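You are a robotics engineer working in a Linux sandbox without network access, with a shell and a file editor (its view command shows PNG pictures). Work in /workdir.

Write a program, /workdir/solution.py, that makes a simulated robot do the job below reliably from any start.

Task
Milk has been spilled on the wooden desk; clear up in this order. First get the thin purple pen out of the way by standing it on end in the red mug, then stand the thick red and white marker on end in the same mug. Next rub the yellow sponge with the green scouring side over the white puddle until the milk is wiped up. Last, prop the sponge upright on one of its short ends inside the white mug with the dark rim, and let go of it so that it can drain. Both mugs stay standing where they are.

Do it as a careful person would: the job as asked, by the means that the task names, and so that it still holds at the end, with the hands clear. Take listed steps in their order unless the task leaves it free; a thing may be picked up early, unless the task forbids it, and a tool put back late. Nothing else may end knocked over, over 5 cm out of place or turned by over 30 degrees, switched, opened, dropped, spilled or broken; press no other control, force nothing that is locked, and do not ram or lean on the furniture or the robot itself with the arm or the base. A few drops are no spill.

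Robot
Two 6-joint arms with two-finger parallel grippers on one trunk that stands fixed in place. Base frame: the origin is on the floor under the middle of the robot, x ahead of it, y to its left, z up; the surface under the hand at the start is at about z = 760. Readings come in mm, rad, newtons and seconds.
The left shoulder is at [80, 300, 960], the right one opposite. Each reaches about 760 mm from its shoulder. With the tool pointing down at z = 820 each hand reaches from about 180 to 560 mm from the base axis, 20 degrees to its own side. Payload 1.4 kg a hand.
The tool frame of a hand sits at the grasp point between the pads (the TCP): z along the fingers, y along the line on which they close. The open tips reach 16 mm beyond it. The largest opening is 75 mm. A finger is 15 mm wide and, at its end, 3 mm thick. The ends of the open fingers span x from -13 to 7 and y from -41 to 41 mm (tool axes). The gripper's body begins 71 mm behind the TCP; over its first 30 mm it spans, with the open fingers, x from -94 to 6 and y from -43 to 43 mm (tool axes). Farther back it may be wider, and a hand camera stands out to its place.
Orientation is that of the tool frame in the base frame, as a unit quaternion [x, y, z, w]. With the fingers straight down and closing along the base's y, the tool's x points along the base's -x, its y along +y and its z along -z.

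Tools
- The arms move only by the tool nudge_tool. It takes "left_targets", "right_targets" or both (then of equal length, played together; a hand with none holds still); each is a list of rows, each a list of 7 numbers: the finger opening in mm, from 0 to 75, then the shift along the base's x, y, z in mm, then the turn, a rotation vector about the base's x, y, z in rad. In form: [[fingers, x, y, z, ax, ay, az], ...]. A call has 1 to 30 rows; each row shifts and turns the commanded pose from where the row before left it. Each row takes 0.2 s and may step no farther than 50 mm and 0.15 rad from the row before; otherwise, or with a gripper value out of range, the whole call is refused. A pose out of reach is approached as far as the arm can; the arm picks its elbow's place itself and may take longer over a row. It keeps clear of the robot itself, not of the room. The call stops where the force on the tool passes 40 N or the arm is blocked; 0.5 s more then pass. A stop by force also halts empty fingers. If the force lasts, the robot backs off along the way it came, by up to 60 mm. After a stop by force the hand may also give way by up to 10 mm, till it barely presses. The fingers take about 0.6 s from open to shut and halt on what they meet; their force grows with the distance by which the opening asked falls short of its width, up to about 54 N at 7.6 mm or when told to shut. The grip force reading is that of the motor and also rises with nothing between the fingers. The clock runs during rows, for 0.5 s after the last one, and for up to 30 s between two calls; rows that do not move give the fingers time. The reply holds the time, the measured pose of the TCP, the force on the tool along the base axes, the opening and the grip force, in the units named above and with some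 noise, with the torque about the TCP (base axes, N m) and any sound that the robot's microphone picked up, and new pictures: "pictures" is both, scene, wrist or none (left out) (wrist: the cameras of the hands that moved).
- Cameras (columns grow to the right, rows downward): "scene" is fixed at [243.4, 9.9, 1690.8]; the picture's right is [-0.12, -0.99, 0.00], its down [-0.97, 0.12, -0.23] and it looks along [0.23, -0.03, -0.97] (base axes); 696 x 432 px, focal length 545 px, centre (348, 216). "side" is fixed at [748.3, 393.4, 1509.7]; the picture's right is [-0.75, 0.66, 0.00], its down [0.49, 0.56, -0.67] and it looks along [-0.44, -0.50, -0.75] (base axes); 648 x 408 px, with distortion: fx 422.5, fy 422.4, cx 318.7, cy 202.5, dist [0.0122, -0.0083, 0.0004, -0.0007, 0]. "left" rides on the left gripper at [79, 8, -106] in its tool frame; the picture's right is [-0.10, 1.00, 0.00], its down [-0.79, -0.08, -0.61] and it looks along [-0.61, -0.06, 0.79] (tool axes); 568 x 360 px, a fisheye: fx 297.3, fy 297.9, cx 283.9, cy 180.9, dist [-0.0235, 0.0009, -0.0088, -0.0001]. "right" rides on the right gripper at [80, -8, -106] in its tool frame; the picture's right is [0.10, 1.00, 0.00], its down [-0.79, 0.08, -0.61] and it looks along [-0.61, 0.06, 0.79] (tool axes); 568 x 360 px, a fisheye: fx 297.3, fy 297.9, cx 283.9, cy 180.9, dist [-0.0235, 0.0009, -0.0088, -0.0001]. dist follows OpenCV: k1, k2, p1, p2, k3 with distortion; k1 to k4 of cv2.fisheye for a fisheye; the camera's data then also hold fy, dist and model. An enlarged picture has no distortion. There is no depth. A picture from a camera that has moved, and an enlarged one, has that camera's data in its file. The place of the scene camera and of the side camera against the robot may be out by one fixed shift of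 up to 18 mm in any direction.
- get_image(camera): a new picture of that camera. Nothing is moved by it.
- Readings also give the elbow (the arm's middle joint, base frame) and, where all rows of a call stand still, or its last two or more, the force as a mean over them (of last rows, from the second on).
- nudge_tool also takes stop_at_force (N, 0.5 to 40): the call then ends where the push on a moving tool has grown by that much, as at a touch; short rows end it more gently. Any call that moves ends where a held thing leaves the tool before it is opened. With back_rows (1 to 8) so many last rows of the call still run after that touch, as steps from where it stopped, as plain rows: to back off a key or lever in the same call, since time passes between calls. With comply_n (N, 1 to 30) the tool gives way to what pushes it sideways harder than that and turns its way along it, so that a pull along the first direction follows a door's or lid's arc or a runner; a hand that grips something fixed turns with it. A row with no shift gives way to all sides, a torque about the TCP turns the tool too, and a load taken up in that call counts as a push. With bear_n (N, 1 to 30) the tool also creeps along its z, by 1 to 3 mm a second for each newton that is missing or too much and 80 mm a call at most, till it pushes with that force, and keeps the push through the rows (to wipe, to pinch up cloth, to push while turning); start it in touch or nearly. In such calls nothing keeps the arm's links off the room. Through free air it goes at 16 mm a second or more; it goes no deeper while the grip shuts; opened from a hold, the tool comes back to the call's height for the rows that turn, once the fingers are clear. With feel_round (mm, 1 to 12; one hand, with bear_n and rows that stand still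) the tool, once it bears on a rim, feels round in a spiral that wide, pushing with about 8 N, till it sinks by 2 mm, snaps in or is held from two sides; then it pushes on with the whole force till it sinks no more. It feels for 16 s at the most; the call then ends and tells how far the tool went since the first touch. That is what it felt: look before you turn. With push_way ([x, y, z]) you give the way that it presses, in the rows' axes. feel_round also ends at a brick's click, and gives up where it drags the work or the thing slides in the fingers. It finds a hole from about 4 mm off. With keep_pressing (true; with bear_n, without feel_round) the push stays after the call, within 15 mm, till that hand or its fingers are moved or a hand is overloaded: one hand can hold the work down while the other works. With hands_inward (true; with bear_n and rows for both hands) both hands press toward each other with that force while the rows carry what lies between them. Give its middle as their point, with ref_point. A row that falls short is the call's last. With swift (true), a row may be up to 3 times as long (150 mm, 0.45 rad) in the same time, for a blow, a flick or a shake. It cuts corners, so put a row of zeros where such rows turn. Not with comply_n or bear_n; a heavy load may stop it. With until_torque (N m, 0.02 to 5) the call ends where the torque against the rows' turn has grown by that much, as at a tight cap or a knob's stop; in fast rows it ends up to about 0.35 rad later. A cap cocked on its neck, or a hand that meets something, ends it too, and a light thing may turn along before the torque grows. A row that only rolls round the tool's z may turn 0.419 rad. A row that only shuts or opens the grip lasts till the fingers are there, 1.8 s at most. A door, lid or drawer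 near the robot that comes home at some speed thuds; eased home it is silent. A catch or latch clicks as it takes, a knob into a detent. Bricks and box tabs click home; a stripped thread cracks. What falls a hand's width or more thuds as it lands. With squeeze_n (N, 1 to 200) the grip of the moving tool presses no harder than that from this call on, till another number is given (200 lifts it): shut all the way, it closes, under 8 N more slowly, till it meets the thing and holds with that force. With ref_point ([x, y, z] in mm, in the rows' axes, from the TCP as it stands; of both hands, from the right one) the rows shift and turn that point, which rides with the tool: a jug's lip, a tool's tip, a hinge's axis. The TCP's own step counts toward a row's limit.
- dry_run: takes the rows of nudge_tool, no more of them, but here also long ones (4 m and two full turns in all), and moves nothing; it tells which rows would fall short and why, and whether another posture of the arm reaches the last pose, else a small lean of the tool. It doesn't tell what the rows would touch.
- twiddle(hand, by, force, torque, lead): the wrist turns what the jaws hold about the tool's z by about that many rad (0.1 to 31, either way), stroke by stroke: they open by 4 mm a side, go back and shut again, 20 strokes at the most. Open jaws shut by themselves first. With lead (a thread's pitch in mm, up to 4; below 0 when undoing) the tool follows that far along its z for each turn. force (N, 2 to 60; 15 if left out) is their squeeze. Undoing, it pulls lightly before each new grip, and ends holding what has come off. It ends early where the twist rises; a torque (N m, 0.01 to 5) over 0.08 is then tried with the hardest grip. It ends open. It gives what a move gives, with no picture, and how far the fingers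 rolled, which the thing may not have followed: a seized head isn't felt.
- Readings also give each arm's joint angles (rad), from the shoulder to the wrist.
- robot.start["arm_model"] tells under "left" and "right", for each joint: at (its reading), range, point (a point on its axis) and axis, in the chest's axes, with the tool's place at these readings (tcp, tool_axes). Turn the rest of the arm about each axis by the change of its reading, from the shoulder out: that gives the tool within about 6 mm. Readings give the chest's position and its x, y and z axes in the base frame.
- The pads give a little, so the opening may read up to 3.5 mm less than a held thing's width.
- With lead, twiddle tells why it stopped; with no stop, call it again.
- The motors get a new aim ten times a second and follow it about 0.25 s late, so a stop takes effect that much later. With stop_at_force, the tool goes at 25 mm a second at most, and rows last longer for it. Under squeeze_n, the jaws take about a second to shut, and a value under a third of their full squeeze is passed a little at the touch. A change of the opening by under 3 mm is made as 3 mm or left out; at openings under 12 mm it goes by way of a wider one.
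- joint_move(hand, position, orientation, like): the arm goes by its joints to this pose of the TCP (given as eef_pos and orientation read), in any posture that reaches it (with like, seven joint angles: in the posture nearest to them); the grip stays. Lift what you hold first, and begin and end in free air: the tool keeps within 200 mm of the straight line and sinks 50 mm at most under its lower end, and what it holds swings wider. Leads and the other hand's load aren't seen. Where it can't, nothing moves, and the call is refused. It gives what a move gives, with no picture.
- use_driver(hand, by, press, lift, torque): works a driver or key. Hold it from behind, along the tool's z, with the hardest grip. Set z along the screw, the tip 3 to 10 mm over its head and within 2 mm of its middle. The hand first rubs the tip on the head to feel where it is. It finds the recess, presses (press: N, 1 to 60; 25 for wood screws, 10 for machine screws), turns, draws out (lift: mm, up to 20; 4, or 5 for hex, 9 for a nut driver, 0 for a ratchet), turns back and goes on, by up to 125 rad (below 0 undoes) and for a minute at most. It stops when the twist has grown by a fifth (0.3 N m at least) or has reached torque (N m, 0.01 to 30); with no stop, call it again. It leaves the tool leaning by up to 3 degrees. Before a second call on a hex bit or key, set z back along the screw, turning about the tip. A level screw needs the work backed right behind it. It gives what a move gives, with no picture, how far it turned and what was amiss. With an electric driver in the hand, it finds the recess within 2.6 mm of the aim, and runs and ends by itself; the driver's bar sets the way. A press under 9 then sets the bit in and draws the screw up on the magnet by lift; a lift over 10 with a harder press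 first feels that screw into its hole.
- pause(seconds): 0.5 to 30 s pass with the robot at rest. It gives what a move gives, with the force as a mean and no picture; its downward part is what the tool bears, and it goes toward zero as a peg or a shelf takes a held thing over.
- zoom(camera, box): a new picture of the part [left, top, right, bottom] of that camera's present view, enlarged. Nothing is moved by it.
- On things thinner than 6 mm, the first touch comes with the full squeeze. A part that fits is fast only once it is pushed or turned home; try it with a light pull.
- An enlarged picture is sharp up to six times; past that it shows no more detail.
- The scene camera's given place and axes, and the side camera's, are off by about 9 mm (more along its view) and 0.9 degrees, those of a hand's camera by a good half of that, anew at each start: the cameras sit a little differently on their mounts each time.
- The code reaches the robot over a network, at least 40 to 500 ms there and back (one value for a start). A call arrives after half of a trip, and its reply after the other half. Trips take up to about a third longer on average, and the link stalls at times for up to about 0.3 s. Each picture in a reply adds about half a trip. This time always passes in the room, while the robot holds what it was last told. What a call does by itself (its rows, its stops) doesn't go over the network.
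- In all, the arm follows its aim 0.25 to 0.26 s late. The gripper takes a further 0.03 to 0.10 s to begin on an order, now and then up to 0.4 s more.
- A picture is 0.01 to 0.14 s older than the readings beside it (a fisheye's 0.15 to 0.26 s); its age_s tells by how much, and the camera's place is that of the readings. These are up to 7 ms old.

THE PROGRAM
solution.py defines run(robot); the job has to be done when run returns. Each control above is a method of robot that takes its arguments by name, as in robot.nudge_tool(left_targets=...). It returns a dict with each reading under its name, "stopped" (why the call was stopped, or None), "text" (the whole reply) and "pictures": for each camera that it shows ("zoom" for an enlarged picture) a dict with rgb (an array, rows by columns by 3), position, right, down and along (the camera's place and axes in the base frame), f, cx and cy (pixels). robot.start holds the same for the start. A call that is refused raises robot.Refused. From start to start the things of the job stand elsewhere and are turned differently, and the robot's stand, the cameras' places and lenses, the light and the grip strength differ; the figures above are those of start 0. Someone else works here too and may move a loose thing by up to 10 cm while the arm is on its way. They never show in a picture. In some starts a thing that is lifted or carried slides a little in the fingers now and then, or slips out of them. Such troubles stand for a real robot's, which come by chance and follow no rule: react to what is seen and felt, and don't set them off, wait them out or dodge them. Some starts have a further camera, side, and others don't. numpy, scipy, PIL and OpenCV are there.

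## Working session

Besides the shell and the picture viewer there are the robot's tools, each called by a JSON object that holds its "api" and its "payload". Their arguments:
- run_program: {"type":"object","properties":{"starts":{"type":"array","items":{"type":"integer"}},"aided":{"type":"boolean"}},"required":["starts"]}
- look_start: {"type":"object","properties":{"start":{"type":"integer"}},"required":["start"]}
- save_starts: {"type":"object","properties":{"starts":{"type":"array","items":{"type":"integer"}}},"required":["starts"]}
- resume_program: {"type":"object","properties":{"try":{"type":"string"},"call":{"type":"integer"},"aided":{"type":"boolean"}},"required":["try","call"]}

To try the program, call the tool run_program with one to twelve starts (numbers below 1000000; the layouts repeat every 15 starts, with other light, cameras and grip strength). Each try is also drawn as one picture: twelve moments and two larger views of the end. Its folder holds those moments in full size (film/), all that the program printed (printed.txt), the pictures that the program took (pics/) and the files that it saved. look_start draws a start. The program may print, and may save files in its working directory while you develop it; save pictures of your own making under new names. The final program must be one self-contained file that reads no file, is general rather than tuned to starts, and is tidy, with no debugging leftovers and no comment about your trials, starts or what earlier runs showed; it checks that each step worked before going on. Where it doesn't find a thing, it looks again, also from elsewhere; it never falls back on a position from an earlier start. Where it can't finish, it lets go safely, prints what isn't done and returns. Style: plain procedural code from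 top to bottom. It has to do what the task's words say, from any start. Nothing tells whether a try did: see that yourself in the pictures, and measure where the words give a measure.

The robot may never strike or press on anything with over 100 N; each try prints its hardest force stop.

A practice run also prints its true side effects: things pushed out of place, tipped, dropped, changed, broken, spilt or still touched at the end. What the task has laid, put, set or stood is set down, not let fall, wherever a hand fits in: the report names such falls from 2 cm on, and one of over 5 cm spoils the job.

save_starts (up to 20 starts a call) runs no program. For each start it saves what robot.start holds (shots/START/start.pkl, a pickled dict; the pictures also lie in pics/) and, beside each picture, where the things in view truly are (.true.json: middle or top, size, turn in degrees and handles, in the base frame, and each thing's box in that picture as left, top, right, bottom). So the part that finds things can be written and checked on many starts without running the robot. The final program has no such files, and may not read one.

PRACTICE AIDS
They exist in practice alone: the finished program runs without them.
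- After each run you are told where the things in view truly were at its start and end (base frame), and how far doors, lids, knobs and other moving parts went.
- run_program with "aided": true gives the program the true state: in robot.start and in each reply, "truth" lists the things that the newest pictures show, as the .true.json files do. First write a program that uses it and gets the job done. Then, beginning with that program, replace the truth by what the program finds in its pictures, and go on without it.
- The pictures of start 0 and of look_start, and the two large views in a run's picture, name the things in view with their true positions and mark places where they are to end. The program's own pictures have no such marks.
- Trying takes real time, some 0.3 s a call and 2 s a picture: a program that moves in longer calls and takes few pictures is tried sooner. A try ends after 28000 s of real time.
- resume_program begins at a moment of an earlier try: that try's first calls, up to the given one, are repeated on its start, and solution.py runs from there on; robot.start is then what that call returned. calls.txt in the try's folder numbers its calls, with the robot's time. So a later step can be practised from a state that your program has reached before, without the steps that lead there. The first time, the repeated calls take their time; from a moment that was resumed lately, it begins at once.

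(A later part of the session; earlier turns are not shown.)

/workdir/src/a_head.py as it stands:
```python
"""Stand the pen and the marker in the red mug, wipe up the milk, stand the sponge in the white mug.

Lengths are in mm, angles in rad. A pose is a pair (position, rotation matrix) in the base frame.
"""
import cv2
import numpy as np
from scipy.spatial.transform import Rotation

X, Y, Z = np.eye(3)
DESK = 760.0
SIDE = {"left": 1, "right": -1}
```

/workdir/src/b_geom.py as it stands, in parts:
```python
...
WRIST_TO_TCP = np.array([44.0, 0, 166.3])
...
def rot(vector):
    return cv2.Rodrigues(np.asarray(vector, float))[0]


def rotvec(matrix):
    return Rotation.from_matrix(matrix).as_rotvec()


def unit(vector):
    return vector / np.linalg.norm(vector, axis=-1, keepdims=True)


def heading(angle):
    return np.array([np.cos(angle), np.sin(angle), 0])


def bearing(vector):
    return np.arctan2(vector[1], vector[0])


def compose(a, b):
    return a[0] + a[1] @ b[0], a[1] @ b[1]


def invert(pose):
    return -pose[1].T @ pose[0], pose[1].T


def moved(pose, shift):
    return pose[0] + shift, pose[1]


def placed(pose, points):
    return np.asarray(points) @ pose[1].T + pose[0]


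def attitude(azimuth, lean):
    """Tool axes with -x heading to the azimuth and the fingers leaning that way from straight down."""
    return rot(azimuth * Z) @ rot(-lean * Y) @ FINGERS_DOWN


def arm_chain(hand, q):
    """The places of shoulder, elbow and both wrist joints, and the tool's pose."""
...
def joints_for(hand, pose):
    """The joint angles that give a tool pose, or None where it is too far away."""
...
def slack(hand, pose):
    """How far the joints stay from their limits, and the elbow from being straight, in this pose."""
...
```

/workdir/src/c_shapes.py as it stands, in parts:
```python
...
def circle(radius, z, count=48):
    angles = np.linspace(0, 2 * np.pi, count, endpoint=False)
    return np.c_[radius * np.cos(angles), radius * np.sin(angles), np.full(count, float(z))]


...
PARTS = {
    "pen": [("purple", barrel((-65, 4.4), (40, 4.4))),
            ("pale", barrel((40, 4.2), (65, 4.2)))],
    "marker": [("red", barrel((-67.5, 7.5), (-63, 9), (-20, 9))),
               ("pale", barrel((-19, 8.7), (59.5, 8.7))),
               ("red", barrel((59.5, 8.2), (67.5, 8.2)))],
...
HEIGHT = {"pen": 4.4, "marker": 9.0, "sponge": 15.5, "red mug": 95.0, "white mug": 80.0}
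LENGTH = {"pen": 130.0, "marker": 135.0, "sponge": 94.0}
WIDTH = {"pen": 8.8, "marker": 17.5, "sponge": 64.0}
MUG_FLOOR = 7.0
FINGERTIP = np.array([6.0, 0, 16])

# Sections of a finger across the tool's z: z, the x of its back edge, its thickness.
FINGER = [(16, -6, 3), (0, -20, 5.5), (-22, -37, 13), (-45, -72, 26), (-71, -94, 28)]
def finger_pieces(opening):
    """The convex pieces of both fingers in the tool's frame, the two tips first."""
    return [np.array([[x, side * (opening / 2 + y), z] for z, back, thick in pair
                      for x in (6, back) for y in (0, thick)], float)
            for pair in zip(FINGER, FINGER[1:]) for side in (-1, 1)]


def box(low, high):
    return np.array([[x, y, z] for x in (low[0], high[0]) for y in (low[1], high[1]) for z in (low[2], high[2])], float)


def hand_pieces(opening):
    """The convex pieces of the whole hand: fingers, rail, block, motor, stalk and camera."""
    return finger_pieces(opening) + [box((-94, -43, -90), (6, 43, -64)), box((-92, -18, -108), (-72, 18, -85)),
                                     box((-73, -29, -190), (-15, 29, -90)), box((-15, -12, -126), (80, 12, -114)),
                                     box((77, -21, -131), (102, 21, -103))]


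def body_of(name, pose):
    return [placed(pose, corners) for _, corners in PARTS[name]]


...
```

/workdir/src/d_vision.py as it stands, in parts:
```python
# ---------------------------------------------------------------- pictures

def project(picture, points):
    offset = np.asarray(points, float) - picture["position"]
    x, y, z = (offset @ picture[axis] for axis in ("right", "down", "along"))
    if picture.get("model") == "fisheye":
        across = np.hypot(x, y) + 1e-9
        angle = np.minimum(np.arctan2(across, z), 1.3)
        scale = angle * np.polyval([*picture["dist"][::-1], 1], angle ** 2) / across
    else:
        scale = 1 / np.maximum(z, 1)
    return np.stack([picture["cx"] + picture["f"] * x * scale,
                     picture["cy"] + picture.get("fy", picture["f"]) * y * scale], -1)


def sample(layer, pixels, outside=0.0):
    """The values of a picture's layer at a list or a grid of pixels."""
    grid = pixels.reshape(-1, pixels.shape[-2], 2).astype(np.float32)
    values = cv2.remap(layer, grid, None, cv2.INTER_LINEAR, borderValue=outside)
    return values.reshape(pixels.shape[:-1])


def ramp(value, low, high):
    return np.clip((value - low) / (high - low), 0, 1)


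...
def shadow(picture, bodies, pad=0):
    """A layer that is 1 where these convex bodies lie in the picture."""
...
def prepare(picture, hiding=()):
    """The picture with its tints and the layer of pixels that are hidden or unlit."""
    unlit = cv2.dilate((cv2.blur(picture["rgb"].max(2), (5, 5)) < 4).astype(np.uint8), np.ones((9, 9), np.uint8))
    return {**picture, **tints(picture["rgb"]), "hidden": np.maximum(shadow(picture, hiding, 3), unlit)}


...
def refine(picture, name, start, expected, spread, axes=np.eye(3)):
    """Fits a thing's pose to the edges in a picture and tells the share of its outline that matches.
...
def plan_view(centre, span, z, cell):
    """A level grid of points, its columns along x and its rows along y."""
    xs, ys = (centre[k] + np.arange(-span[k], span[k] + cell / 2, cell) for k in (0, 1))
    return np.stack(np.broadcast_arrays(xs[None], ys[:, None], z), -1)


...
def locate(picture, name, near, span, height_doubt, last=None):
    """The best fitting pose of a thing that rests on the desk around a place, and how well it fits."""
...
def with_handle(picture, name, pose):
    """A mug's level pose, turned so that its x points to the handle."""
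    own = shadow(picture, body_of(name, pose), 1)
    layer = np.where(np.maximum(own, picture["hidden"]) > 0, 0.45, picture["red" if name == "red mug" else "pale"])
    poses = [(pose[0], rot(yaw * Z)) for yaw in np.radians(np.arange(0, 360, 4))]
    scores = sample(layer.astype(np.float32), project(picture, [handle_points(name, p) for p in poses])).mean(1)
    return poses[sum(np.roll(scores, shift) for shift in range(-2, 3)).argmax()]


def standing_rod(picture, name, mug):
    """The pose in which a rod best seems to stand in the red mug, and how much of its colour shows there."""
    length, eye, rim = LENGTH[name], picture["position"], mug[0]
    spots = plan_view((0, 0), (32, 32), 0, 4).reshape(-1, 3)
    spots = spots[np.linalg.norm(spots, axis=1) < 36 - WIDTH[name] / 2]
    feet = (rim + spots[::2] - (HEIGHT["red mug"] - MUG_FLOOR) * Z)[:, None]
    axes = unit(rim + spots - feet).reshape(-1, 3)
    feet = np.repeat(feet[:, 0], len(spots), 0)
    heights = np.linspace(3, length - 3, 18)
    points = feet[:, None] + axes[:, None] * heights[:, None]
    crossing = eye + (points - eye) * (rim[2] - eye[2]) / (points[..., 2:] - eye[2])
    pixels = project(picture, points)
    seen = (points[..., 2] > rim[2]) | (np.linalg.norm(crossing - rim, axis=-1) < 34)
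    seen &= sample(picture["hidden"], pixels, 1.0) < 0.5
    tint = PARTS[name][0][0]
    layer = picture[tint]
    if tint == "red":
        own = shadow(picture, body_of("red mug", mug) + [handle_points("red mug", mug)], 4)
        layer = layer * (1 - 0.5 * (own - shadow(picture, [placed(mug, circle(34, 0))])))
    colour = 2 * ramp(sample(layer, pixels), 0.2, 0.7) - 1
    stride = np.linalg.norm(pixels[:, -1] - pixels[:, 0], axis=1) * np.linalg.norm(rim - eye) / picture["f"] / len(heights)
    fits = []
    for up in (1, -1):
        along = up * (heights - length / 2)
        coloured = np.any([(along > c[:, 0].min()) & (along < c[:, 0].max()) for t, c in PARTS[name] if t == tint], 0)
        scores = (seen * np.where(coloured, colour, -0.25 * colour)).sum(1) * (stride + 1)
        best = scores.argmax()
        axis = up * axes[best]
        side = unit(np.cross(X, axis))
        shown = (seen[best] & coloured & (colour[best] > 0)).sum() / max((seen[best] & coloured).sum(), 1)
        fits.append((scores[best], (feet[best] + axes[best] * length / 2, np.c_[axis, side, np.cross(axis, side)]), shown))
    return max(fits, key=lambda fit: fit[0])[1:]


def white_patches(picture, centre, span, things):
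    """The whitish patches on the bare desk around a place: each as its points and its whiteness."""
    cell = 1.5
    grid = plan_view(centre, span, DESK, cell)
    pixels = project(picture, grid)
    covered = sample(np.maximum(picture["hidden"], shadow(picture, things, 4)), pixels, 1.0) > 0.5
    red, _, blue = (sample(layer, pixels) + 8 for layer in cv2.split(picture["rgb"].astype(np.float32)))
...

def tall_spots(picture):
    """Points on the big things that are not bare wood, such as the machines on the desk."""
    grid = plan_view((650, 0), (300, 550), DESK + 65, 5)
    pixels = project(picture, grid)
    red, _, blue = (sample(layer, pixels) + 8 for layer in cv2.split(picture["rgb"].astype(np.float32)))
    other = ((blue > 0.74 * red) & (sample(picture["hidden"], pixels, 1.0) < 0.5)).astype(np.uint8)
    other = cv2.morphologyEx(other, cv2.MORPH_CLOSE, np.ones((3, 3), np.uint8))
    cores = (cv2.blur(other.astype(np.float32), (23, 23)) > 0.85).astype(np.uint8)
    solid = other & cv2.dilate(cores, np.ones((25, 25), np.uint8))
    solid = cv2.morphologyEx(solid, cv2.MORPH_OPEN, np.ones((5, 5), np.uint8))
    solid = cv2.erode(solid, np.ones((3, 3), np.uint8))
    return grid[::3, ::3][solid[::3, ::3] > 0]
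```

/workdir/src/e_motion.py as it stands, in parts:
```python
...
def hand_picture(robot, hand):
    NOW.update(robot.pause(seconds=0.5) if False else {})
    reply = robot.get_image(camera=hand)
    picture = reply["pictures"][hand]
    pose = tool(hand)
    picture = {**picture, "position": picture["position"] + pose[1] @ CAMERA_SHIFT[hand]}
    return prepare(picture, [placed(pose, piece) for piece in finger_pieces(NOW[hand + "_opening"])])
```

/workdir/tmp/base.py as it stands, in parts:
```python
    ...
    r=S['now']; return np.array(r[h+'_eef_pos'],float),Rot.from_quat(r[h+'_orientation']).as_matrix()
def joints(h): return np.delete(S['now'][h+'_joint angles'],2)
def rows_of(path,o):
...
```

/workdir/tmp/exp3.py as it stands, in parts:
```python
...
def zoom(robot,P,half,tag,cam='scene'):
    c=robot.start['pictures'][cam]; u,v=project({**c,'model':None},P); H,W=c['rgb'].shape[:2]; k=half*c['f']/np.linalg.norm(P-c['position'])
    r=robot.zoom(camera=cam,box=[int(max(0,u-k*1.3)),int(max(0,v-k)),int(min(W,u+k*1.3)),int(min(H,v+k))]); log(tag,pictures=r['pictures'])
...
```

```bash
cd /workdir; python - <<'E'
import re
s=open('src/c_shapes.py').read()
s=s[:s.index('def body_of')]
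s+='''def hand_points(opening):
    """Points that cover the hand, about 9 mm apart."""
    shares = np.linspace(0, 1, 10)[:, None, None, None]
    points = np.vstack([(piece + shares * (piece[:, None] - piece)).reshape(-1, 3) for piece in hand_pieces(opening)])
    points = points[np.argsort(-np.linalg.norm(points - [-20, 0, -60], axis=1))]
    return points[np.unique(np.round(points / 9), axis=0, return_index=True)[1]]


def balls(points, radius):
    return np.c_[points, np.full(len(points), float(radius))]


def body_of(name, pose):
    return [placed(pose, corners) for _, corners in PARTS[name]]


def handle_points(pose):
    """Points along the upper bow of a mug's handle, which lies on the mug's x."""
    return placed(pose, [[47, 0, -15], [55, 0, -15], [62, 0, -19], [68, 0, -27], [70, 0, -38]])


def balls_of(name, pose):
    """Balls (x, y, z, radius) that fill a thing."""
    if name in MUGS:
        return np.vstack([balls([pose[0] - 42 * Z], 42), balls(handle_points(pose), 7)])
    radius = min(HEIGHT[name], 10)
    size = np.array([LENGTH[name] / 2, WIDTH[name] / 2, HEIGHT[name]]) - radius
    grid = np.meshgrid(*(np.linspace(-half, half, 1 + int(half / 6)) for half in np.maximum(size, 0)))
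    return balls(placed(pose, np.reshape(grid, (3, -1)).T), radius)
'''
s=s.replace('MUG_FLOOR = 7.0\n','MUG_FLOOR = 7.0\nMUGS = ("red mug", "white mug")\nHOME = {"pen": "red mug", "marker": "red mug", "sponge": "white mug"}\n')
open('src/c_shapes.py','w').write(s)

s=open('src/d_vision.py').read()
s=s.replace('handle_points(name, p)','handle_points(p)')
a=s.index('def standing_rod'); b=s.index('def tall_spots')
s=s[:a]+'''def standing_rod(picture, name, mug):
    """The pose in which a rod best seems to stand in the red mug, and how much of its colour shows there."""
    length, eye, rim = LENGTH[name], picture["position"], mug[0]
    spots = plan_view((0, 0), (32, 32), 0, 4).reshape(-1, 3)
    spots = spots[np.linalg.norm(spots, axis=1) < 36 - WIDTH[name] / 2]
    feet = (rim + spots[::2] - (HEIGHT["red mug"] - MUG_FLOOR) * Z)[:, None]
    axes = unit(rim + spots - feet).reshape(-1, 3)
    feet = np.repeat(feet[:, 0], len(spots), 0)
    heights = np.linspace(2, length - 2, 27)
    points = feet[:, None] + axes[:, None] * heights[:, None]
    crossing = eye + (points - eye) * (rim[2] - eye[2]) / (points[..., 2:] - eye[2])
    pixels = project(picture, points)
    tint, hidden = PARTS[name][0][0], picture["hidden"]
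    layer = picture[tint]
    if tint == "red":
        handle = np.vstack([box(point - 9, point + 9) for point in handle_points(mug)])
        wall = shadow(picture, body_of("red mug", mug) + [handle], 3) - shadow(picture, [placed(mug, circle(33, 0))])
        hidden = np.maximum(hidden, wall)
        layer = cv2.erode(layer * (1 - picture["purple"]), np.ones((5, 5), np.uint8))
    seen = (points[..., 2] > rim[2]) | (np.linalg.norm(crossing - rim, axis=-1) < 34)
    seen &= sample(hidden, pixels, 1.0) < 0.5
    colour = 2 * ramp(sample(layer, pixels), 0.2, 0.7) - 1
    stride = np.linalg.norm(pixels[:, -1] - pixels[:, 0], axis=1) * np.linalg.norm(rim - eye) / picture["f"] / len(heights)
    fits = []
    for up in (1, -1):
        along = up * (heights - length / 2)
        coloured = np.any([(along > c[:, 0].min()) & (along < c[:, 0].max()) for t, c in PARTS[name] if t == tint], 0)
        scores = (seen * np.where(coloured, colour, -0.25 * colour)).sum(1) * (stride + 1)
        best = scores.argmax()
        axis = up * axes[best]
        side = unit(np.cross(X, axis))
        shown = (seen[best] & coloured & (colour[best] > 0)).sum() / max((seen[best] & coloured).sum(), 2)
        fits.append((scores[best], (feet[best] + axes[best] * length / 2, np.c_[axis, side, np.cross(axis, side)]), shown))
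    return max(fits, key=lambda fit: fit[0])[1:]


def standing_sponge(picture, mug):
    """The pose in which the sponge best seems to stand in the white mug, and how well its upper end fits."""
    centre = mug[0] + (MUG_FLOOR + LENGTH["sponge"] / 2 - HEIGHT["white mug"]) * Z
    sunk = shadow(picture, body_of("white mug", mug), 3) - shadow(picture, [placed(mug, circle(36, 0))])
    picture = {**picture, "hidden": np.maximum(picture["hidden"], sunk)}
    poses = [(centre, rot(yaw * Z) @ rot(np.pi / 2 * Y)) for yaw in np.radians(np.arange(0, 360, 24))]
    fits = [refine(picture, "sponge", pose, pose, [6, 6, 4, 0.12, 0.12, 0.3]) for pose in poses]
    return max(fits, key=lambda fit: fit[1])


def milkiness(picture, grid, covering):
    """How milky the desk looks at the points of a grid, from 0 (wood) to 1, and how bright against wood."""
    pixels = project(picture, grid)
    covered = sample(np.maximum(picture["hidden"], shadow(picture, covering, 4)), pixels, 1.0) > 0.5
    red, _, blue = (sample(layer, pixels) + 8 for layer in cv2.split(picture["rgb"].astype(np.float32)))
    blueness = blue / red
    wood = (blueness <= np.percentile(blueness, 50)) | ((blueness < 0.75) & ~covered)
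    milky = ramp(blueness, np.median(blueness[wood]), 0.95) * ramp(red / np.median(red[wood]), 0.7, 0.95)
    return np.where(covered, np.nan, milky), blue / np.median(blue[wood])


def puddle_in(picture, centre, span, covering):
    """The points of the largest white patch that lies free on the desk around a place, or None."""
    grid = plan_view(centre, span, DESK, 2)
    milky, bright = milkiness(picture, grid, covering)
    labels, sizes = cv2.connectedComponentsWithStats((milky > 0.5).astype(np.uint8))[1:3]
    for label in np.argsort(-sizes[1:, cv2.CC_STAT_AREA])[:6] + 1:
        inside = labels == label
        depth = cv2.distanceTransform(inside.astype(np.uint8), cv2.DIST_L2, 3).max()
        if depth > 7 and bright[inside].mean() > 1.8 and not (inside[[0, -1]].any() or inside[:, [0, -1]].any()):
            return grid[inside]
    return None


def milk_left(picture, puddle, covering):
    """The points at which milk still shows, as drops or as a film, or at which the puddle's place is hidden."""
    grid = plan_view(puddle.mean(0), (110, 110), DESK, 1.5)
    milky = milkiness(picture, grid, covering)[0]
    distance = cKDTree(puddle).query(grid)[0]
    inside, around = distance < 1.5, (distance > 8) & (distance < 25)
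    hidden = np.isnan(milky)
    if hidden[inside].mean() > 0.1 or np.nanmedian(milky[inside]) - np.nanmedian(milky[around]) > 0.12:
        return grid[inside]
    drops = (milky > 0.45) & (distance < 25)
    return grid[drops] if drops.sum() > 15 else grid[:0, 0]


'''+s[b:]
open('src/d_vision.py','w').write(s)
s=open('src/a_head.py').read()
s=s.replace('from scipy.spatial.transform','from scipy.spatial import cKDTree\nfrom scipy.spatial.transform')
s=s.rstrip('\n')+'''


class Setback(Exception):
    """A step has not worked; the program looks at the desk again and starts that step anew."""


'''
open('src/a_head.py','w').write(s)
E
rm src/e_motion.py
cat > src/e_plan.py <<'E'
# ---------------------------------------------------------------- planning

THINGS = {}    # the poses of the mugs and of what lies on the desk
STANDING = {}  # the poses of what stands in a mug
SPOTS = {}     # point lists: "tall" things, the "puddle" as first seen, the "milk" left, the known "desk"
HELD = {}      # for a hand that holds something: its name and its pose in the tool's frame
FAILED = []    # the grips (name, hand, azimuth) that have not worked

WORK_WIDTH = 525.0
OPEN = {"pen": 36, "marker": 46, "sponge": 75}
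HAND_POINTS = {opening: hand_points(opening) for opening in (10, 20, 36, 46, 75)}


def obstacles(*left_out):
    """Balls for everything on the desk but the named things."""
    known = {**THINGS, **STANDING}
    return np.vstack([balls(SPOTS["tall"], 12)] + [balls_of(name, known[name]) for name in known if name not in left_out])


def gap(moving, fixed):
    """The least distance of the moving balls from the fixed ones, which count as reaching down to the desk."""
    low, high = moving.min(0), moving.max(0)
    fixed = fixed[np.all((fixed[:, :2] > low[:2] - 120) & (fixed[:, :2] < high[:2] + 120), axis=1)]
    moving = moving[moving[:, 2] < np.max(fixed[:, 2] + fixed[:, 3], initial=0) + 120]
    beside = np.hypot(moving[:, :1] - fixed[:, 0], moving[:, 1:2] - fixed[:, 1]) - fixed[:, 3]
    above = moving[:, 2:3] - fixed[:, 2] - fixed[:, 3]
    distance = np.where(np.minimum(beside, above) > 0, np.hypot(beside, above), np.maximum(beside, above))
    return np.min(distance - moving[:, 3:], initial=60)


def hand_balls(hand, pose, opening, load=None):
    """Balls for the hand and the wrist and for a load (its name and its pose in the tool's frame)."""
    points = HAND_POINTS[min(HAND_POINTS, key=lambda size: abs(size - opening))]
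    found = [balls(placed(pose, points), 0), balls([placed(pose, -WRIST_TO_TCP)], 42)]
    q = joints_for(hand, pose)
    if q is not None:
        found.append(balls(arm_chain(hand, q)[0][2:3], 48))
    if load:
        found.append(balls_of(load[0], compose(pose, load[1])))
    return np.vstack(found)


def room(moving, fixed):
    return min(gap(moving, fixed), WORK_WIDTH - (np.abs(moving[:, 1]) + moving[:, 3]).max())


def risk(hand, pose, opening, fixed, load=None):
    """Near 0 for a pose with room all round and in easy reach; from 1 on it touches or is out of reach."""
    spare = slack(hand, pose)
    if spare < 0.02:
        return 9.0
    return np.exp(-spare / 0.08) + min(np.exp(-room(hand_balls(hand, pose, opening, load), fixed) / 10), 9)


def eased(hand, pose):
    """The pose itself or, where the arm can't take it, the least tilted one that it can."""
    for tilt in np.radians(np.arange(0, 42, 2)):
        options = [(pose[0], rot(tilt * axis) @ pose[1]) for axis in circle(1, 0, 12 if tilt else 1)]
        best = max(options, key=lambda option: slack(hand, option))
        if slack(hand, best) > 0.005:
            return best
    raise Setback("the place is out of reach")


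def grip_on(name, pose, style):
    """The tool's pose for a grip on a lying thing; the inset and the height place the fingertips."""
    azimuth, lean, roll, inset, height = style
    along = heading(bearing(pose[1][:, 0]))
    along *= np.sign(along @ heading(azimuth))
    axes = rot(roll * along) @ attitude(bearing(along), lean)
    tip = pose[0] - (LENGTH[name] / 2 - inset) * along + (height - HEIGHT[name]) * Z
    return tip - axes @ FINGERTIP, axes


def foot_of(name, hold):
    """The far end of a thing that is held by its end, and the way to it, in the tool's frame."""
    way = hold[1][:, 0] * np.sign(hold[1][:, 0] @ hold[0])
    return hold[0] + LENGTH[name] / 2 * way, way


def free_place_in(mug_name):
    """The point in a mug's opening, seen from its middle, that is farthest from the wall and from what stands there."""
    spots = plan_view((0, 0), (16, 16), 0, 2).reshape(-1, 3)
    spare = 26 - np.linalg.norm(spots, axis=1)
    for name, pose in STANDING.items():
        if HOME[name] == mug_name:
            shaft = balls_of(name, pose)[:, :2] - THINGS[mug_name][0][:2]
            spare = np.minimum(spare, cKDTree(shaft).query(spots[:, :2])[0])
    return spots[spare.argmax()]


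def stood_pose(name, hold, azimuth):
    """The tool's pose that stands the held thing in its mug, with the hand on the side of the azimuth.

    The pen leans away from the hand, so that it leaves room for the marker.
    """
    mug_name = HOME[name]
    foot, way = foot_of(name, hold)
    tilt = 0.16 if name == "pen" else 0.0
    axes = attitude(azimuth, tilt - np.arctan2(-way[0], way[2]))
    axes = rot(np.cross(axes @ way, tilt * heading(azimuth) - Z)) @ axes
    floor = THINGS[mug_name][0] + free_place_in(mug_name) + (MUG_FLOOR - HEIGHT[mug_name]) * Z
    return floor + 20 * tilt * heading(azimuth) - axes @ foot, axes


def lookout_pose(name, hold, azimuth):
    """The pose above and short of the mug from which the hand's camera sees the mug past the fingers."""
    return moved(stood_pose(name, hold, azimuth), (HEIGHT[HOME[name]] + 45) * Z + 55 * heading(azimuth))


def best_side(hand, name, hold):
    """The least risk with which the hand stands the held thing in its mug, and the azimuth for it."""
    fixed = obstacles(name, HOME[name])
    fixed = np.vstack([fixed, balls(handle_points(THINGS[HOME[name]]), 7)])
    options = []
    for azimuth in np.radians(np.arange(-180, 180, 10)):
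        stood = stood_pose(name, hold, azimuth)
        spare = min(slack(hand, moved(stood, 110 * Z)), slack(hand, lookout_pose(name, hold, azimuth)))
        if spare > 0.02:
            options.append((risk(hand, stood, OPEN[name], fixed) + np.exp(-spare / 0.08), azimuth))
    return min(options, default=(9.0, 0.0))


def grip_options(name, pose, by_end):
    """The grips to choose from, each with a small cost for how far it is from the preferred one."""
    soft = name == "sponge"
    for azimuth in bearing(pose[1][:, 0]) + np.array([0, np.pi]):
        for lean in (0.45, 0.62, 0.75) if by_end else (0.0, 0.25, 0.5, 0.7):
            for roll in (0, -0.1, 0.1, -0.2, 0.2) if soft else (0,):
                inset = (14 if soft else 20) if by_end else LENGTH[name] / 2 - 10 + 12 * lean
                height = (5 if by_end else 9) if soft else 0
                yield (azimuth, lean, roll, inset, height), 0.3 * abs(lean - (0.62 if by_end else 0.4)) + abs(roll)


def best_grip(name, by_end):
    """The least risk, with its hand and style, of taking a thing: by its end to stand it up, or by its middle."""
    pose, fixed, options, to_stand = THINGS[name], obstacles(name), [], {}
    for hand in SIDE:
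        for style, cost in grip_options(name, pose, by_end):
            grip = grip_on(name, pose, style)
            danger = risk(hand, grip, OPEN[name], fixed)
            if danger < 1 and (hand, style[1]) not in to_stand:
                level = grip_on(name, pose, (*style[:2], 0, *style[3:]))
                hold = compose(invert(level), (pose[0], rot(bearing(pose[1][:, 0]) * Z)))
                to_stand[hand, style[1]] = (best_side(hand, name, hold) if by_end else best_stroke(hand, name, hold))[0]
            danger = max(danger, to_stand.get((hand, style[1]), 9))
            cost += 0.15 * sum(failed[:2] == (name, hand) and np.cos(failed[2] - style[0]) > 0.9 for failed in FAILED)
            options.append((danger + cost, danger, hand, style))
    return min(options)[1:]


def resting_pose(name, hold, place, yaw):
    """The tool's pose in which the held thing lies level at a place, the hand heading to the yaw."""
    upright = hold[1] @ np.diag([1, 1, 1] if hold[1][2, 2] < 0 else [1, -1, -1])
    upright = upright @ np.diag([1, 1, 1] if upright[0, 0] < 0 else [-1, -1, 1])
    return compose((np.r_[place[:2], place[2] + HEIGHT[name]], rot(yaw * Z)), invert((hold[0], upright)))


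def best_stroke(hand, name, hold):
    """The least risk with which the hand rubs the held sponge round the puddle, and the heading for it."""
    if name != "sponge" or not len(SPOTS["milk"]):
        return 0.0, 0.0
    centre, fixed = SPOTS["milk"].mean(0), obstacles(name)
    options = [(np.mean([risk(hand, resting_pose(name, hold, centre + offset, yaw), 46, fixed, (name, hold))
                         for offset in circle(18, 0, 4)]), yaw) for yaw in np.radians(np.arange(-180, 180, 20))]
    return min(options)


def best_rest(hand, name, hold):
    """The tool's pose that lays the held thing on a free spot from where it can be taken by its end."""
    fixed = obstacles(name)
    taken = np.vstack([fixed, balls(SPOTS["puddle"][::20], 15)])
    corners = cv2.convexHull(SPOTS["desk"][:, :2].astype(np.float32))
    spots = plan_view((500, 0), (200, 400), SPOTS["desk"][0, 2], 20).reshape(-1, 3)
    spots = [spot for spot in spots if cv2.pointPolygonTest(corners, spot[:2].tolist(), True) > 0]
    spots.sort(key=lambda spot: 0.05 * np.linalg.norm(spot - AIM[hand][0]) - gap(balls([spot], 35), taken))
    options = []
    for spot in spots[:24]:
        for yaw in bearing(spot - [60, 300 * SIDE[hand], 0]) + np.radians([0, -30, 30, -60, 60]):
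            rest, lying = resting_pose(name, hold, spot, yaw), (spot + HEIGHT[name] * Z, rot(yaw * Z))
            danger = (risk(hand, rest, OPEN[name], fixed) + np.exp(-gap(balls_of(name, lying), taken) / 10)
                      + risk(hand, grip_on(name, lying, (yaw, 0.62, 0, 15, 0)), OPEN[name], fixed))
            options.append((danger + 0.0002 * np.linalg.norm(spot - AIM[hand][0]), rest))
    return min(options, key=lambda option: option[0])[1]


E
cat > src/f_motion.py <<'E'
# ---------------------------------------------------------------- moving

NOW = {}      # the latest readings
AIM = {}      # each hand's commanded pose, which the soft arm trails
OPENING = {}  # each hand's commanded opening


def tool(hand):
    return np.array(NOW[hand + "_eef_pos"], float), Rotation.from_quat(NOW[hand + "_orientation"]).as_matrix()


def rows_for(path, opening):
    return [[float(opening), *(b[0] - a[0]).tolist(), *rotvec(b[1] @ a[1].T).tolist()]
            for a, b in zip(path, path[1:])]


def line_path(start, goal, step):
    shift, turn = goal[0] - start[0], rotvec(goal[1] @ start[1].T)
    count = int(max(np.linalg.norm(shift) / step, np.linalg.norm(turn) / (step / 300))) + 1
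    return [(start[0] + share * shift, rot(share * turn) @ start[1]) for share in np.linspace(0, 1, count + 1)]


def joint_path(hand, first, last):
    """The tool's path while the joints turn evenly from the first angles to the last."""
    for count in range(1, 99):
        path = [arm_chain(hand, q)[1] for q in np.linspace(first, last, count + 1)]
        rows = np.array(rows_for(path, 0))
        if np.linalg.norm(rows[:, 1:4], axis=1).max() < 42 and np.linalg.norm(rows[:, 4:], axis=1).max() < 0.145:
            return path


def follow(robot, hand, path, opening=None, **options):
    """Sends the hand along a path that begins at its commanded pose, and lets it come to rest."""
    OPENING[hand] = OPENING[hand] if opening is None else opening
    rows = rows_for(path + path[-1:], OPENING[hand])
    for first in range(0, len(rows), 30):
        NOW.update(robot.nudge_tool(**{hand + "_targets": rows[first:first + 30]}, **options))
        if NOW["stopped"]:
            AIM[hand] = tool(hand)
            raise Setback(f"the {hand} hand was stopped: {NOW['stopped']}")
    AIM[hand] = path[-1]


def set_fingers(robot, hand, opening):
    follow(robot, hand, [AIM[hand]], opening, squeeze_n=25)


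def glide(robot, hand, goal, step=30.0, opening=None):
    follow(robot, hand, line_path(AIM[hand], eased(hand, goal), step), opening)


def steer(robot, hand, goal, point=(0, 0, 0), step=20.0, opening=None):
    """Brings a point of the tool to where it lies in the goal pose, allowing for the lag of the soft arm."""
    lag = placed(AIM[hand], point) - placed(tool(hand), point)
    glide(robot, hand, moved(goal, np.clip(lag, -12, 12)), step, opening)


def touch_down(robot, hand):
    """Lowers the hand in short steps until it sinks no farther."""
    for _ in range(7):
        before = tool(hand)[0][2]
        glide(robot, hand, moved(AIM[hand], -6 * Z))
        if before - tool(hand)[0][2] < 2.5:
            return
    raise Setback("the desk is not where it was seen")


def travel(robot, hand, goal, opening=None):
    """Moves by the joints to a pose in free air, with the shoulder raised as far as the things below need."""
    first, last = joints_for(hand, eased(hand, AIM[hand])), joints_for(hand, eased(hand, goal))
    fixed, load, paths = obstacles(), HELD.get(hand), []
    for raised in (0, 0.08, 0.16, 0.25, 0.35, 0.5):
        corners = [first, first - raised * np.eye(6)[1], last - raised * np.eye(6)[1], last]
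        legs = [joint_path(hand, a, b) for a, b in zip(corners, corners[1:])]
        bodies = [hand_balls(hand, pose, OPENING[hand], load) for pose in legs[1]]
        clear = min(min(room(body, fixed) - 30, (body[:, 2] - body[:, 3]).min() - DESK - 85) for body in bodies)
        paths.append((min(clear, 0), -raised, legs[0][1:] + legs[1][1:] + legs[2][1:] if raised else legs[1][1:]))
        if clear >= 0:
            break
    path = max(paths, key=lambda option: option[:2])[2]
    follow(robot, hand, line_path(AIM[hand], path[0], 44) + path[1:], opening)
    if np.linalg.norm(tool(hand)[0] - AIM[hand][0]) > 30:
        AIM[hand] = tool(hand)
        raise Setback(f"the {hand} hand has not arrived")


def rise(robot, hand, height):
    """Lifts the hand straight up until its tool point is at least this far above the desk."""
    if AIM[hand][0][2] < DESK + height:
        glide(robot, hand, moved(AIM[hand], (DESK + height - AIM[hand][0][2]) * Z))


def park(robot, hand):
    """Draws the empty hand back from the desk, out of the fixed cameras' view."""
    goal = np.array([290.0, 350 * SIDE[hand], DESK + 200]), attitude(0.2 * SIDE[hand], 0)
    if np.linalg.norm(AIM[hand][0] - goal[0]) > 1:
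        rise(robot, hand, 120)
        travel(robot, hand, goal, 75)


E
cat > src/g_look.py <<'E'
# ---------------------------------------------------------------- looking

CAMERA_SHIFT = {}  # each hand camera's offset from its given place
SEEN_IN_MUG = {}   # what the hand's camera saw standing after it was let go: its pose from the mug's middle


def arm_bodies():
    bodies = []
    for hand in SIDE:
        links, pose = arm_chain(hand, np.delete(NOW[hand + "_joint angles"], 2))
        bodies += [np.vstack([box(a - 45, a + 45), box(b - 45, b + 45)]) for a, b in zip(links, links[1:])]
        bodies += [placed(pose, piece + 12 * np.sign(piece - piece.mean(0))) for piece in hand_pieces(75)]
    return bodies


def fixed_picture(robot, camera, centre, span):
    """An enlarged picture, from a fixed camera, of the desk around a place."""
    view = robot.start["pictures"][camera]
    size = view["rgb"].shape[1::-1]
    reach = np.array([*span, 30])
    pixels = project(view, box(centre - reach, centre + reach))
    low = np.clip(pixels.min(0), 0, np.subtract(size, 60))
    high = np.clip(pixels.max(0), low + 60, size)
    reply = robot.zoom(camera=camera, box=[int(value) for value in (*low, *high)])
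    return prepare(reply["pictures"]["zoom"], arm_bodies())


def hand_picture(robot, hand):
    NOW.update(robot.get_image(camera=hand))
    picture, pose = NOW["pictures"][hand], tool(hand)
    picture = {**picture, "position": picture["position"] + pose[1] @ CAMERA_SHIFT[hand]}
    pieces = finger_pieces(NOW[hand + "_opening"]) + [box((-94, -43, -80), (6, 43, -64))]
    return prepare(picture, [placed(pose, piece) for piece in pieces])


def desk_views(robot):
    """Pictures of the desk, first from the fixed cameras, then from the hands; each with its height doubt."""
    for camera in ("scene", "side"):
        if camera in robot.start["pictures"]:
            yield fixed_picture(robot, camera, np.array([510.0, 0, DESK + 30]), (200, 450)), 1
    for hand, side in SIDE.items():
        for y in (300, 80):
            travel(robot, hand, (np.array([500.0, y * side, DESK + 240]), attitude(0, -0.5)))
            yield hand_picture(robot, hand), 8
        park(robot, hand)


def bodies_on_desk():
    return [body for name, pose in THINGS.items() for body in body_of(name, pose)]


def look_into_mug(robot, mug_name):
    """Takes a close look at a mug for its handle and for what stands in it."""
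    picture = fixed_picture(robot, "scene", THINGS[mug_name][0], (85, 85))
    mug, quality = locate(picture, mug_name, THINGS[mug_name][0], (30, 30), 1, THINGS[mug_name])
    THINGS[mug_name] = mug = with_handle(picture, mug_name, mug if quality > 0.4 else THINGS[mug_name])
    for name in HOME:
        if HOME[name] == mug_name and name not in THINGS:
            pose, shown = standing_sponge(picture, mug) if name == "sponge" else standing_rod(picture, name, mug)
            if shown > (0.45 if name == "sponge" else 0.8):
                STANDING[name] = pose
            elif name in SEEN_IN_MUG:
                STANDING[name] = moved(SEEN_IN_MUG[name], mug[0])


def survey(robot):
    """Parks the hands and finds everything anew; what one camera doesn't show is sought with the next."""
    for hand in SIDE:
        park(robot, hand)
    earlier, fits, looked_into = dict(THINGS), {}, set()
    THINGS.clear()
    STANDING.clear()
    for count, (picture, doubt) in enumerate(desk_views(robot)):
        for name in PARTS:
            if name not in THINGS and name not in STANDING:
                fits[name] = locate(picture, name, np.array([510, 0, DESK + HEIGHT[name]]), (200, 450), doubt)
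                if fits[name][1] > (0.42 if name in MUGS else 0.7):
                    THINGS[name] = fits[name][0]
        if count == 0:
            SPOTS["tall"] = tall_spots(picture)
        for mug_name in set(MUGS) & set(THINGS) - looked_into:
            look_into_mug(robot, mug_name)
            looked_into.add(mug_name)
        for name in HOME:
            if name not in STANDING and fits[name][1] > 0.5:
                THINGS[name] = fits[name][0]
        if not len(SPOTS["puddle"]):
            puddle = puddle_in(picture, (500, 0), (220, 420), bodies_on_desk())
            if puddle is not None:
                SPOTS["puddle"] = SPOTS["milk"] = puddle
        if len(THINGS) + len(STANDING) == len(PARTS) and len(SPOTS["puddle"]):
            break
    for hand in SIDE:
        park(robot, hand)
    for name in set(MUGS) & set(THINGS):
        SPOTS["tall"] = SPOTS["tall"][np.linalg.norm((SPOTS["tall"] - THINGS[name][0])[:, :2], axis=1) > 75]


def look_at_milk(robot):
    picture = fixed_picture(robot, "scene", SPOTS["puddle"].mean(0), (110, 110))
    SPOTS["milk"] = milk_left(picture, SPOTS["puddle"], bodies_on_desk())


E
```

```text
(no output)
```

```bash
cd /workdir; grep -E '^(down|up|shut|bear|pick|place|pen|marker)' runs/004_start0/printed.txt runs/004_start3/printed.txt | cut -d: -f2- | cut -c1-190 | head -40; cat tmp/sysid.py | head -30
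```

```text
pick 1.2925025872704656 [491.73768928  30.         776.54789133] [1. 0. 0.]
down left 7.7 None [488.7  30.7 794.5] err [-3.   0.7 18. ] [0.1 0.3 0. ] F [-1.8, 0.5, 0.9] o 45.1 0.0 q [0.63 0.78 1.57 0.29 1.92 0.54]
down left 8.5 None [488.8  30.6 790.8] err [-2.9  0.6 14.3] [0.1 0.3 0. ] F [-3.1, 2.0, 3.4] o 44.8 0.1 q [0.63 0.78 1.57 0.28 1.92 0.54]
down left 9.3 None [489.   30.9 790.5] err [-2.7  0.9 14. ] [0.2 0.3 0.1] F [-4.0, 1.8, 5.0] o 44.8 0.0 q [0.63 0.78 1.57 0.28 1.92 0.54]
down left 10.2 None [488.8  30.3 790.3] err [-2.9  0.3 13.8] [0.1 0.3 0. ] F [-3.2, 1.8, 6.7] o 44.8 0.1 q [0.63 0.78 1.57 0.28 1.92 0.54]
down left 11.0 None [488.9  30.5 789.9] err [-2.8  0.5 13.4] [0.2 0.2 0.1] F [-2.8, 1.9, 7.9] o 44.8 0.0 q [0.63 0.78 1.57 0.28 1.92 0.54]
down left 11.8 None [488.7  30.1 789.3] err [-3.   0.1 12.8] [0.2 0.2 0.1] F [-5.6, 4.4, 10.6] o 44.8 0.1 q [0.63 0.79 1.57 0.28 1.92 0.54]
down left 12.6 None [488.6  30.  789. ] err [-3.1  0.  12.5] [ 0.4  0.2 -0. ] F [-5.6, 3.6, 11.6] o 44.8 0.1 q [0.63 0.79 1.57 0.28 1.92 0.54]
down left 13.4 None [488.4  29.7 788.4] err [-3.3 -0.3 11.9] [0.4 0.1 0.1] F [-6.6, 4.8, 12.9] o 44.8 0.0 q [0.63 0.79 1.57 0.27 1.92 0.54]
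up left 14.2 None [489.1  30.7 788.9] err [-2.6  0.7 12.4] [ 0.4  0.1 -0. ] F [-7.1, 4.5, 11.9] o 44.8 0.0 q [0.63 0.79 1.57 0.28 1.92 0.54]
shut left 17.0 None [495.2  20.9 788. ] err [ 3.5 -9.1 11.5] [-1.4 -1.5 -0.4] F [-6.2, 2.5, 8.4] o 7.6 37.9 q [0.64 0.8  1.57 0.22 1.91 0.54]
place 0.289495299660917 [559.40873054 125.55362599 888.26231072] 95.0 0
pick 0.2858536944223555 [423.5554119   92.88116712 776.54789133] [0.43837115 0.89879405 0.        ]
bear left 41.1 None [425.6  90.3 778.4] err [ 2.  -2.6  1.9] [ 0.3 -0.4 -0.2] F [-1.6, -0.2, 6.5] o 46.4 0.2 q [0.66 0.85 1.46 0.97 2.17 1.82]
shut left 43.5 None [429.5  87.1 777.5] err [ 5.9 -5.8  1. ] [-0.2 -1.5 -0.3] F [-3.9, 2.9, 5.0] o 18.6 20.6 q [0.66 0.85 1.46 0.95 2.18 1.82]
place 0.2690178611676439 [544.81443304 120.26151105 893.26231072] 95.0 0
pick 1.1106254230589312 [424.80098087  16.31891751 776.54789133] [0.9612617  0.27563736 0.        ]
down left 11.2 None [426.5  15.4 792.9] err [ 1.7 -0.9 16.4] [-0.  -0.2  0.1] F [0.4, -0.6, 2.6] o 45.0 0.1 q [0.77 0.72 1.66 0.43 2.09 0.96]
down left 12.3 None [426.1  15.9 787.9] err [ 1.3 -0.4 11.4] [-0.  -0.2  0.1] F [-0.9, 0.5, 2.8] o 45.0 0.1 q [0.77 0.73 1.66 0.42 2.09 0.96]
down left 13.4 None [426.2  15.8 785.6] err [ 1.4 -0.5  9.1] [ 0.1 -0.1  0.2] F [-2.3, 1.6, 3.5] o 45.0 0.0 q [0.77 0.73 1.66 0.41 2.09 0.96]
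down left 14.6 None [425.7  14.8 785.5] err [ 0.9 -1.5  9. ] [ 0.  -0.1  0. ] F [0.2, -1.2, 5.5] o 44.8 0.1 q [0.78 0.73 1.66 0.41 2.1  0.96]
down left 15.7 None [426.4  15.7 784.8] err [ 1.6 -0.6  8.3] [ 0.  -0.1  0. ] F [-0.9, -1.8, 8.8] o 44.8 0.1 q [0.77 0.74 1.66 0.41 2.1  0.96]
down left 16.8 None [425.7  15.  784.7] err [ 0.9 -1.3  8.2] [ 0.  -0.3  0. ] F [-0.5, -0.1, 9.1] o 44.8 0.0 q [0.78 0.74 1.66 0.41 2.1  0.96]
down left 17.9 None [426.   15.3 784.4] err [ 1.2 -1.   7.9] [ 0.2 -0.3 -0. ] F [-2.9, 1.6, 10.5] o 44.6 0.0 q [0.78 0.74 1.66 0.4  2.1  0.96]
down left 19.0 None [426.1  15.3 784.2] err [ 1.3 -1.   7.7] [ 0.5 -0.7 -0.1] F [-4.0, 1.2, 12.6] o 44.6 0.1 q [0.78 0.74 1.67 0.4  2.11 0.96]
up left 20.1 None [426.2  15.5 784.5] err [ 1.4 -0.8  8. ] [ 0.6 -0.8 -0.2] F [-4.0, 1.8, 11.3] o 44.6 0.0 q [0.78 0.74 1.67 0.4  2.11 0.96]
shut left 23.9 None [433.1   3.7 784. ] err [  8.3 -12.6   7.5] [-2.4 -2.7 -0.2] F [-2.2, -0.7, 5.3] o 7.7 33.5 q [0.78 0.74 1.68 0.33 2.1  0.96]
place 0.327074818147856 [520.83440773 111.83440773 888.26231072] -135.0 0
pick 0.7609398268977575 [362.32218918 200.01605254 776.54789133] [0.81915204 0.57357644 0.        ]
bear left 61.3 None [361.4 199.5 781.8] err [-0.9 -0.5  5.3] [-0.5 -0.3  0.2] F [-2.3, 0.1, 8.6] o 43.5 0.2 q [0.49 0.32 2.38 0.12 2.1  1.02]
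shut left 65.0 None [368.5 193.6 781.7] err [ 6.2 -6.4  5.2] [-1.8 -2.  -0.1] F [-0.4, -0.7, 5.1] o 0.0 27.5 q [0.49 0.33 2.38 0.08 2.09 1.02]
place 0.2870601447616674 [513.39923745 126.21183318 893.26231072] 95.0 0
import pickle,numpy as np,glob,cv2
np.set_printoptions(precision=1,suppress=True,linewidth=170)
img=np.full((4*260,6*280,3),255,np.uint8)
for k,f in enumerate(sorted(glob.glob('runs/005*/sysid.pkl'))):
    D=pickle.load(open(f,'rb'))
    for hi,h in enumerate(('left','right')):
        for i in range(1,len(D)):
            qc,qm,pc,pm,F,T=D[i][2][h]; qc0,qm0=D[i-1][2][h][:2]
            if k==0 and hi==0 and i<26: print(D[i][0],D[i][1],D[i][4],'dqc',(qc-qc0)*1e3,'dqm',(qm-qm0)*1e3,'lag',(qc-qm)*1e3,pm-pc)
            for j in range(6):
                x=np.clip((qc-qm0)[j]*1e3,-60,60)*2.2+140+280*j; y=130-(qc-qm)[j]*1e3*5+260*(2*k+hi)
                cv2.circle(img,(int(x),int(y)),3,(255,0,0) if i<24 else (0,0,255),-1 if D[i][1]>1 else 1)
for r in range(4):
    for v in (-20,-10,0,10,20): cv2.line(img,(0,260*r+130-5*v),(2000,260*r+130-5*v),(0,0,0) if v==0 else (200,200,200))
for j in range(6):
    for v in (-40,-20,0,20,40): cv2.line(img,(int(280*j+140+2.2*v),0),(int(280*j+140+2.2*v),2000),(0,0,0) if v==0 else (200,200,200))
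cv2.imwrite('tmp/m.png',img)
```

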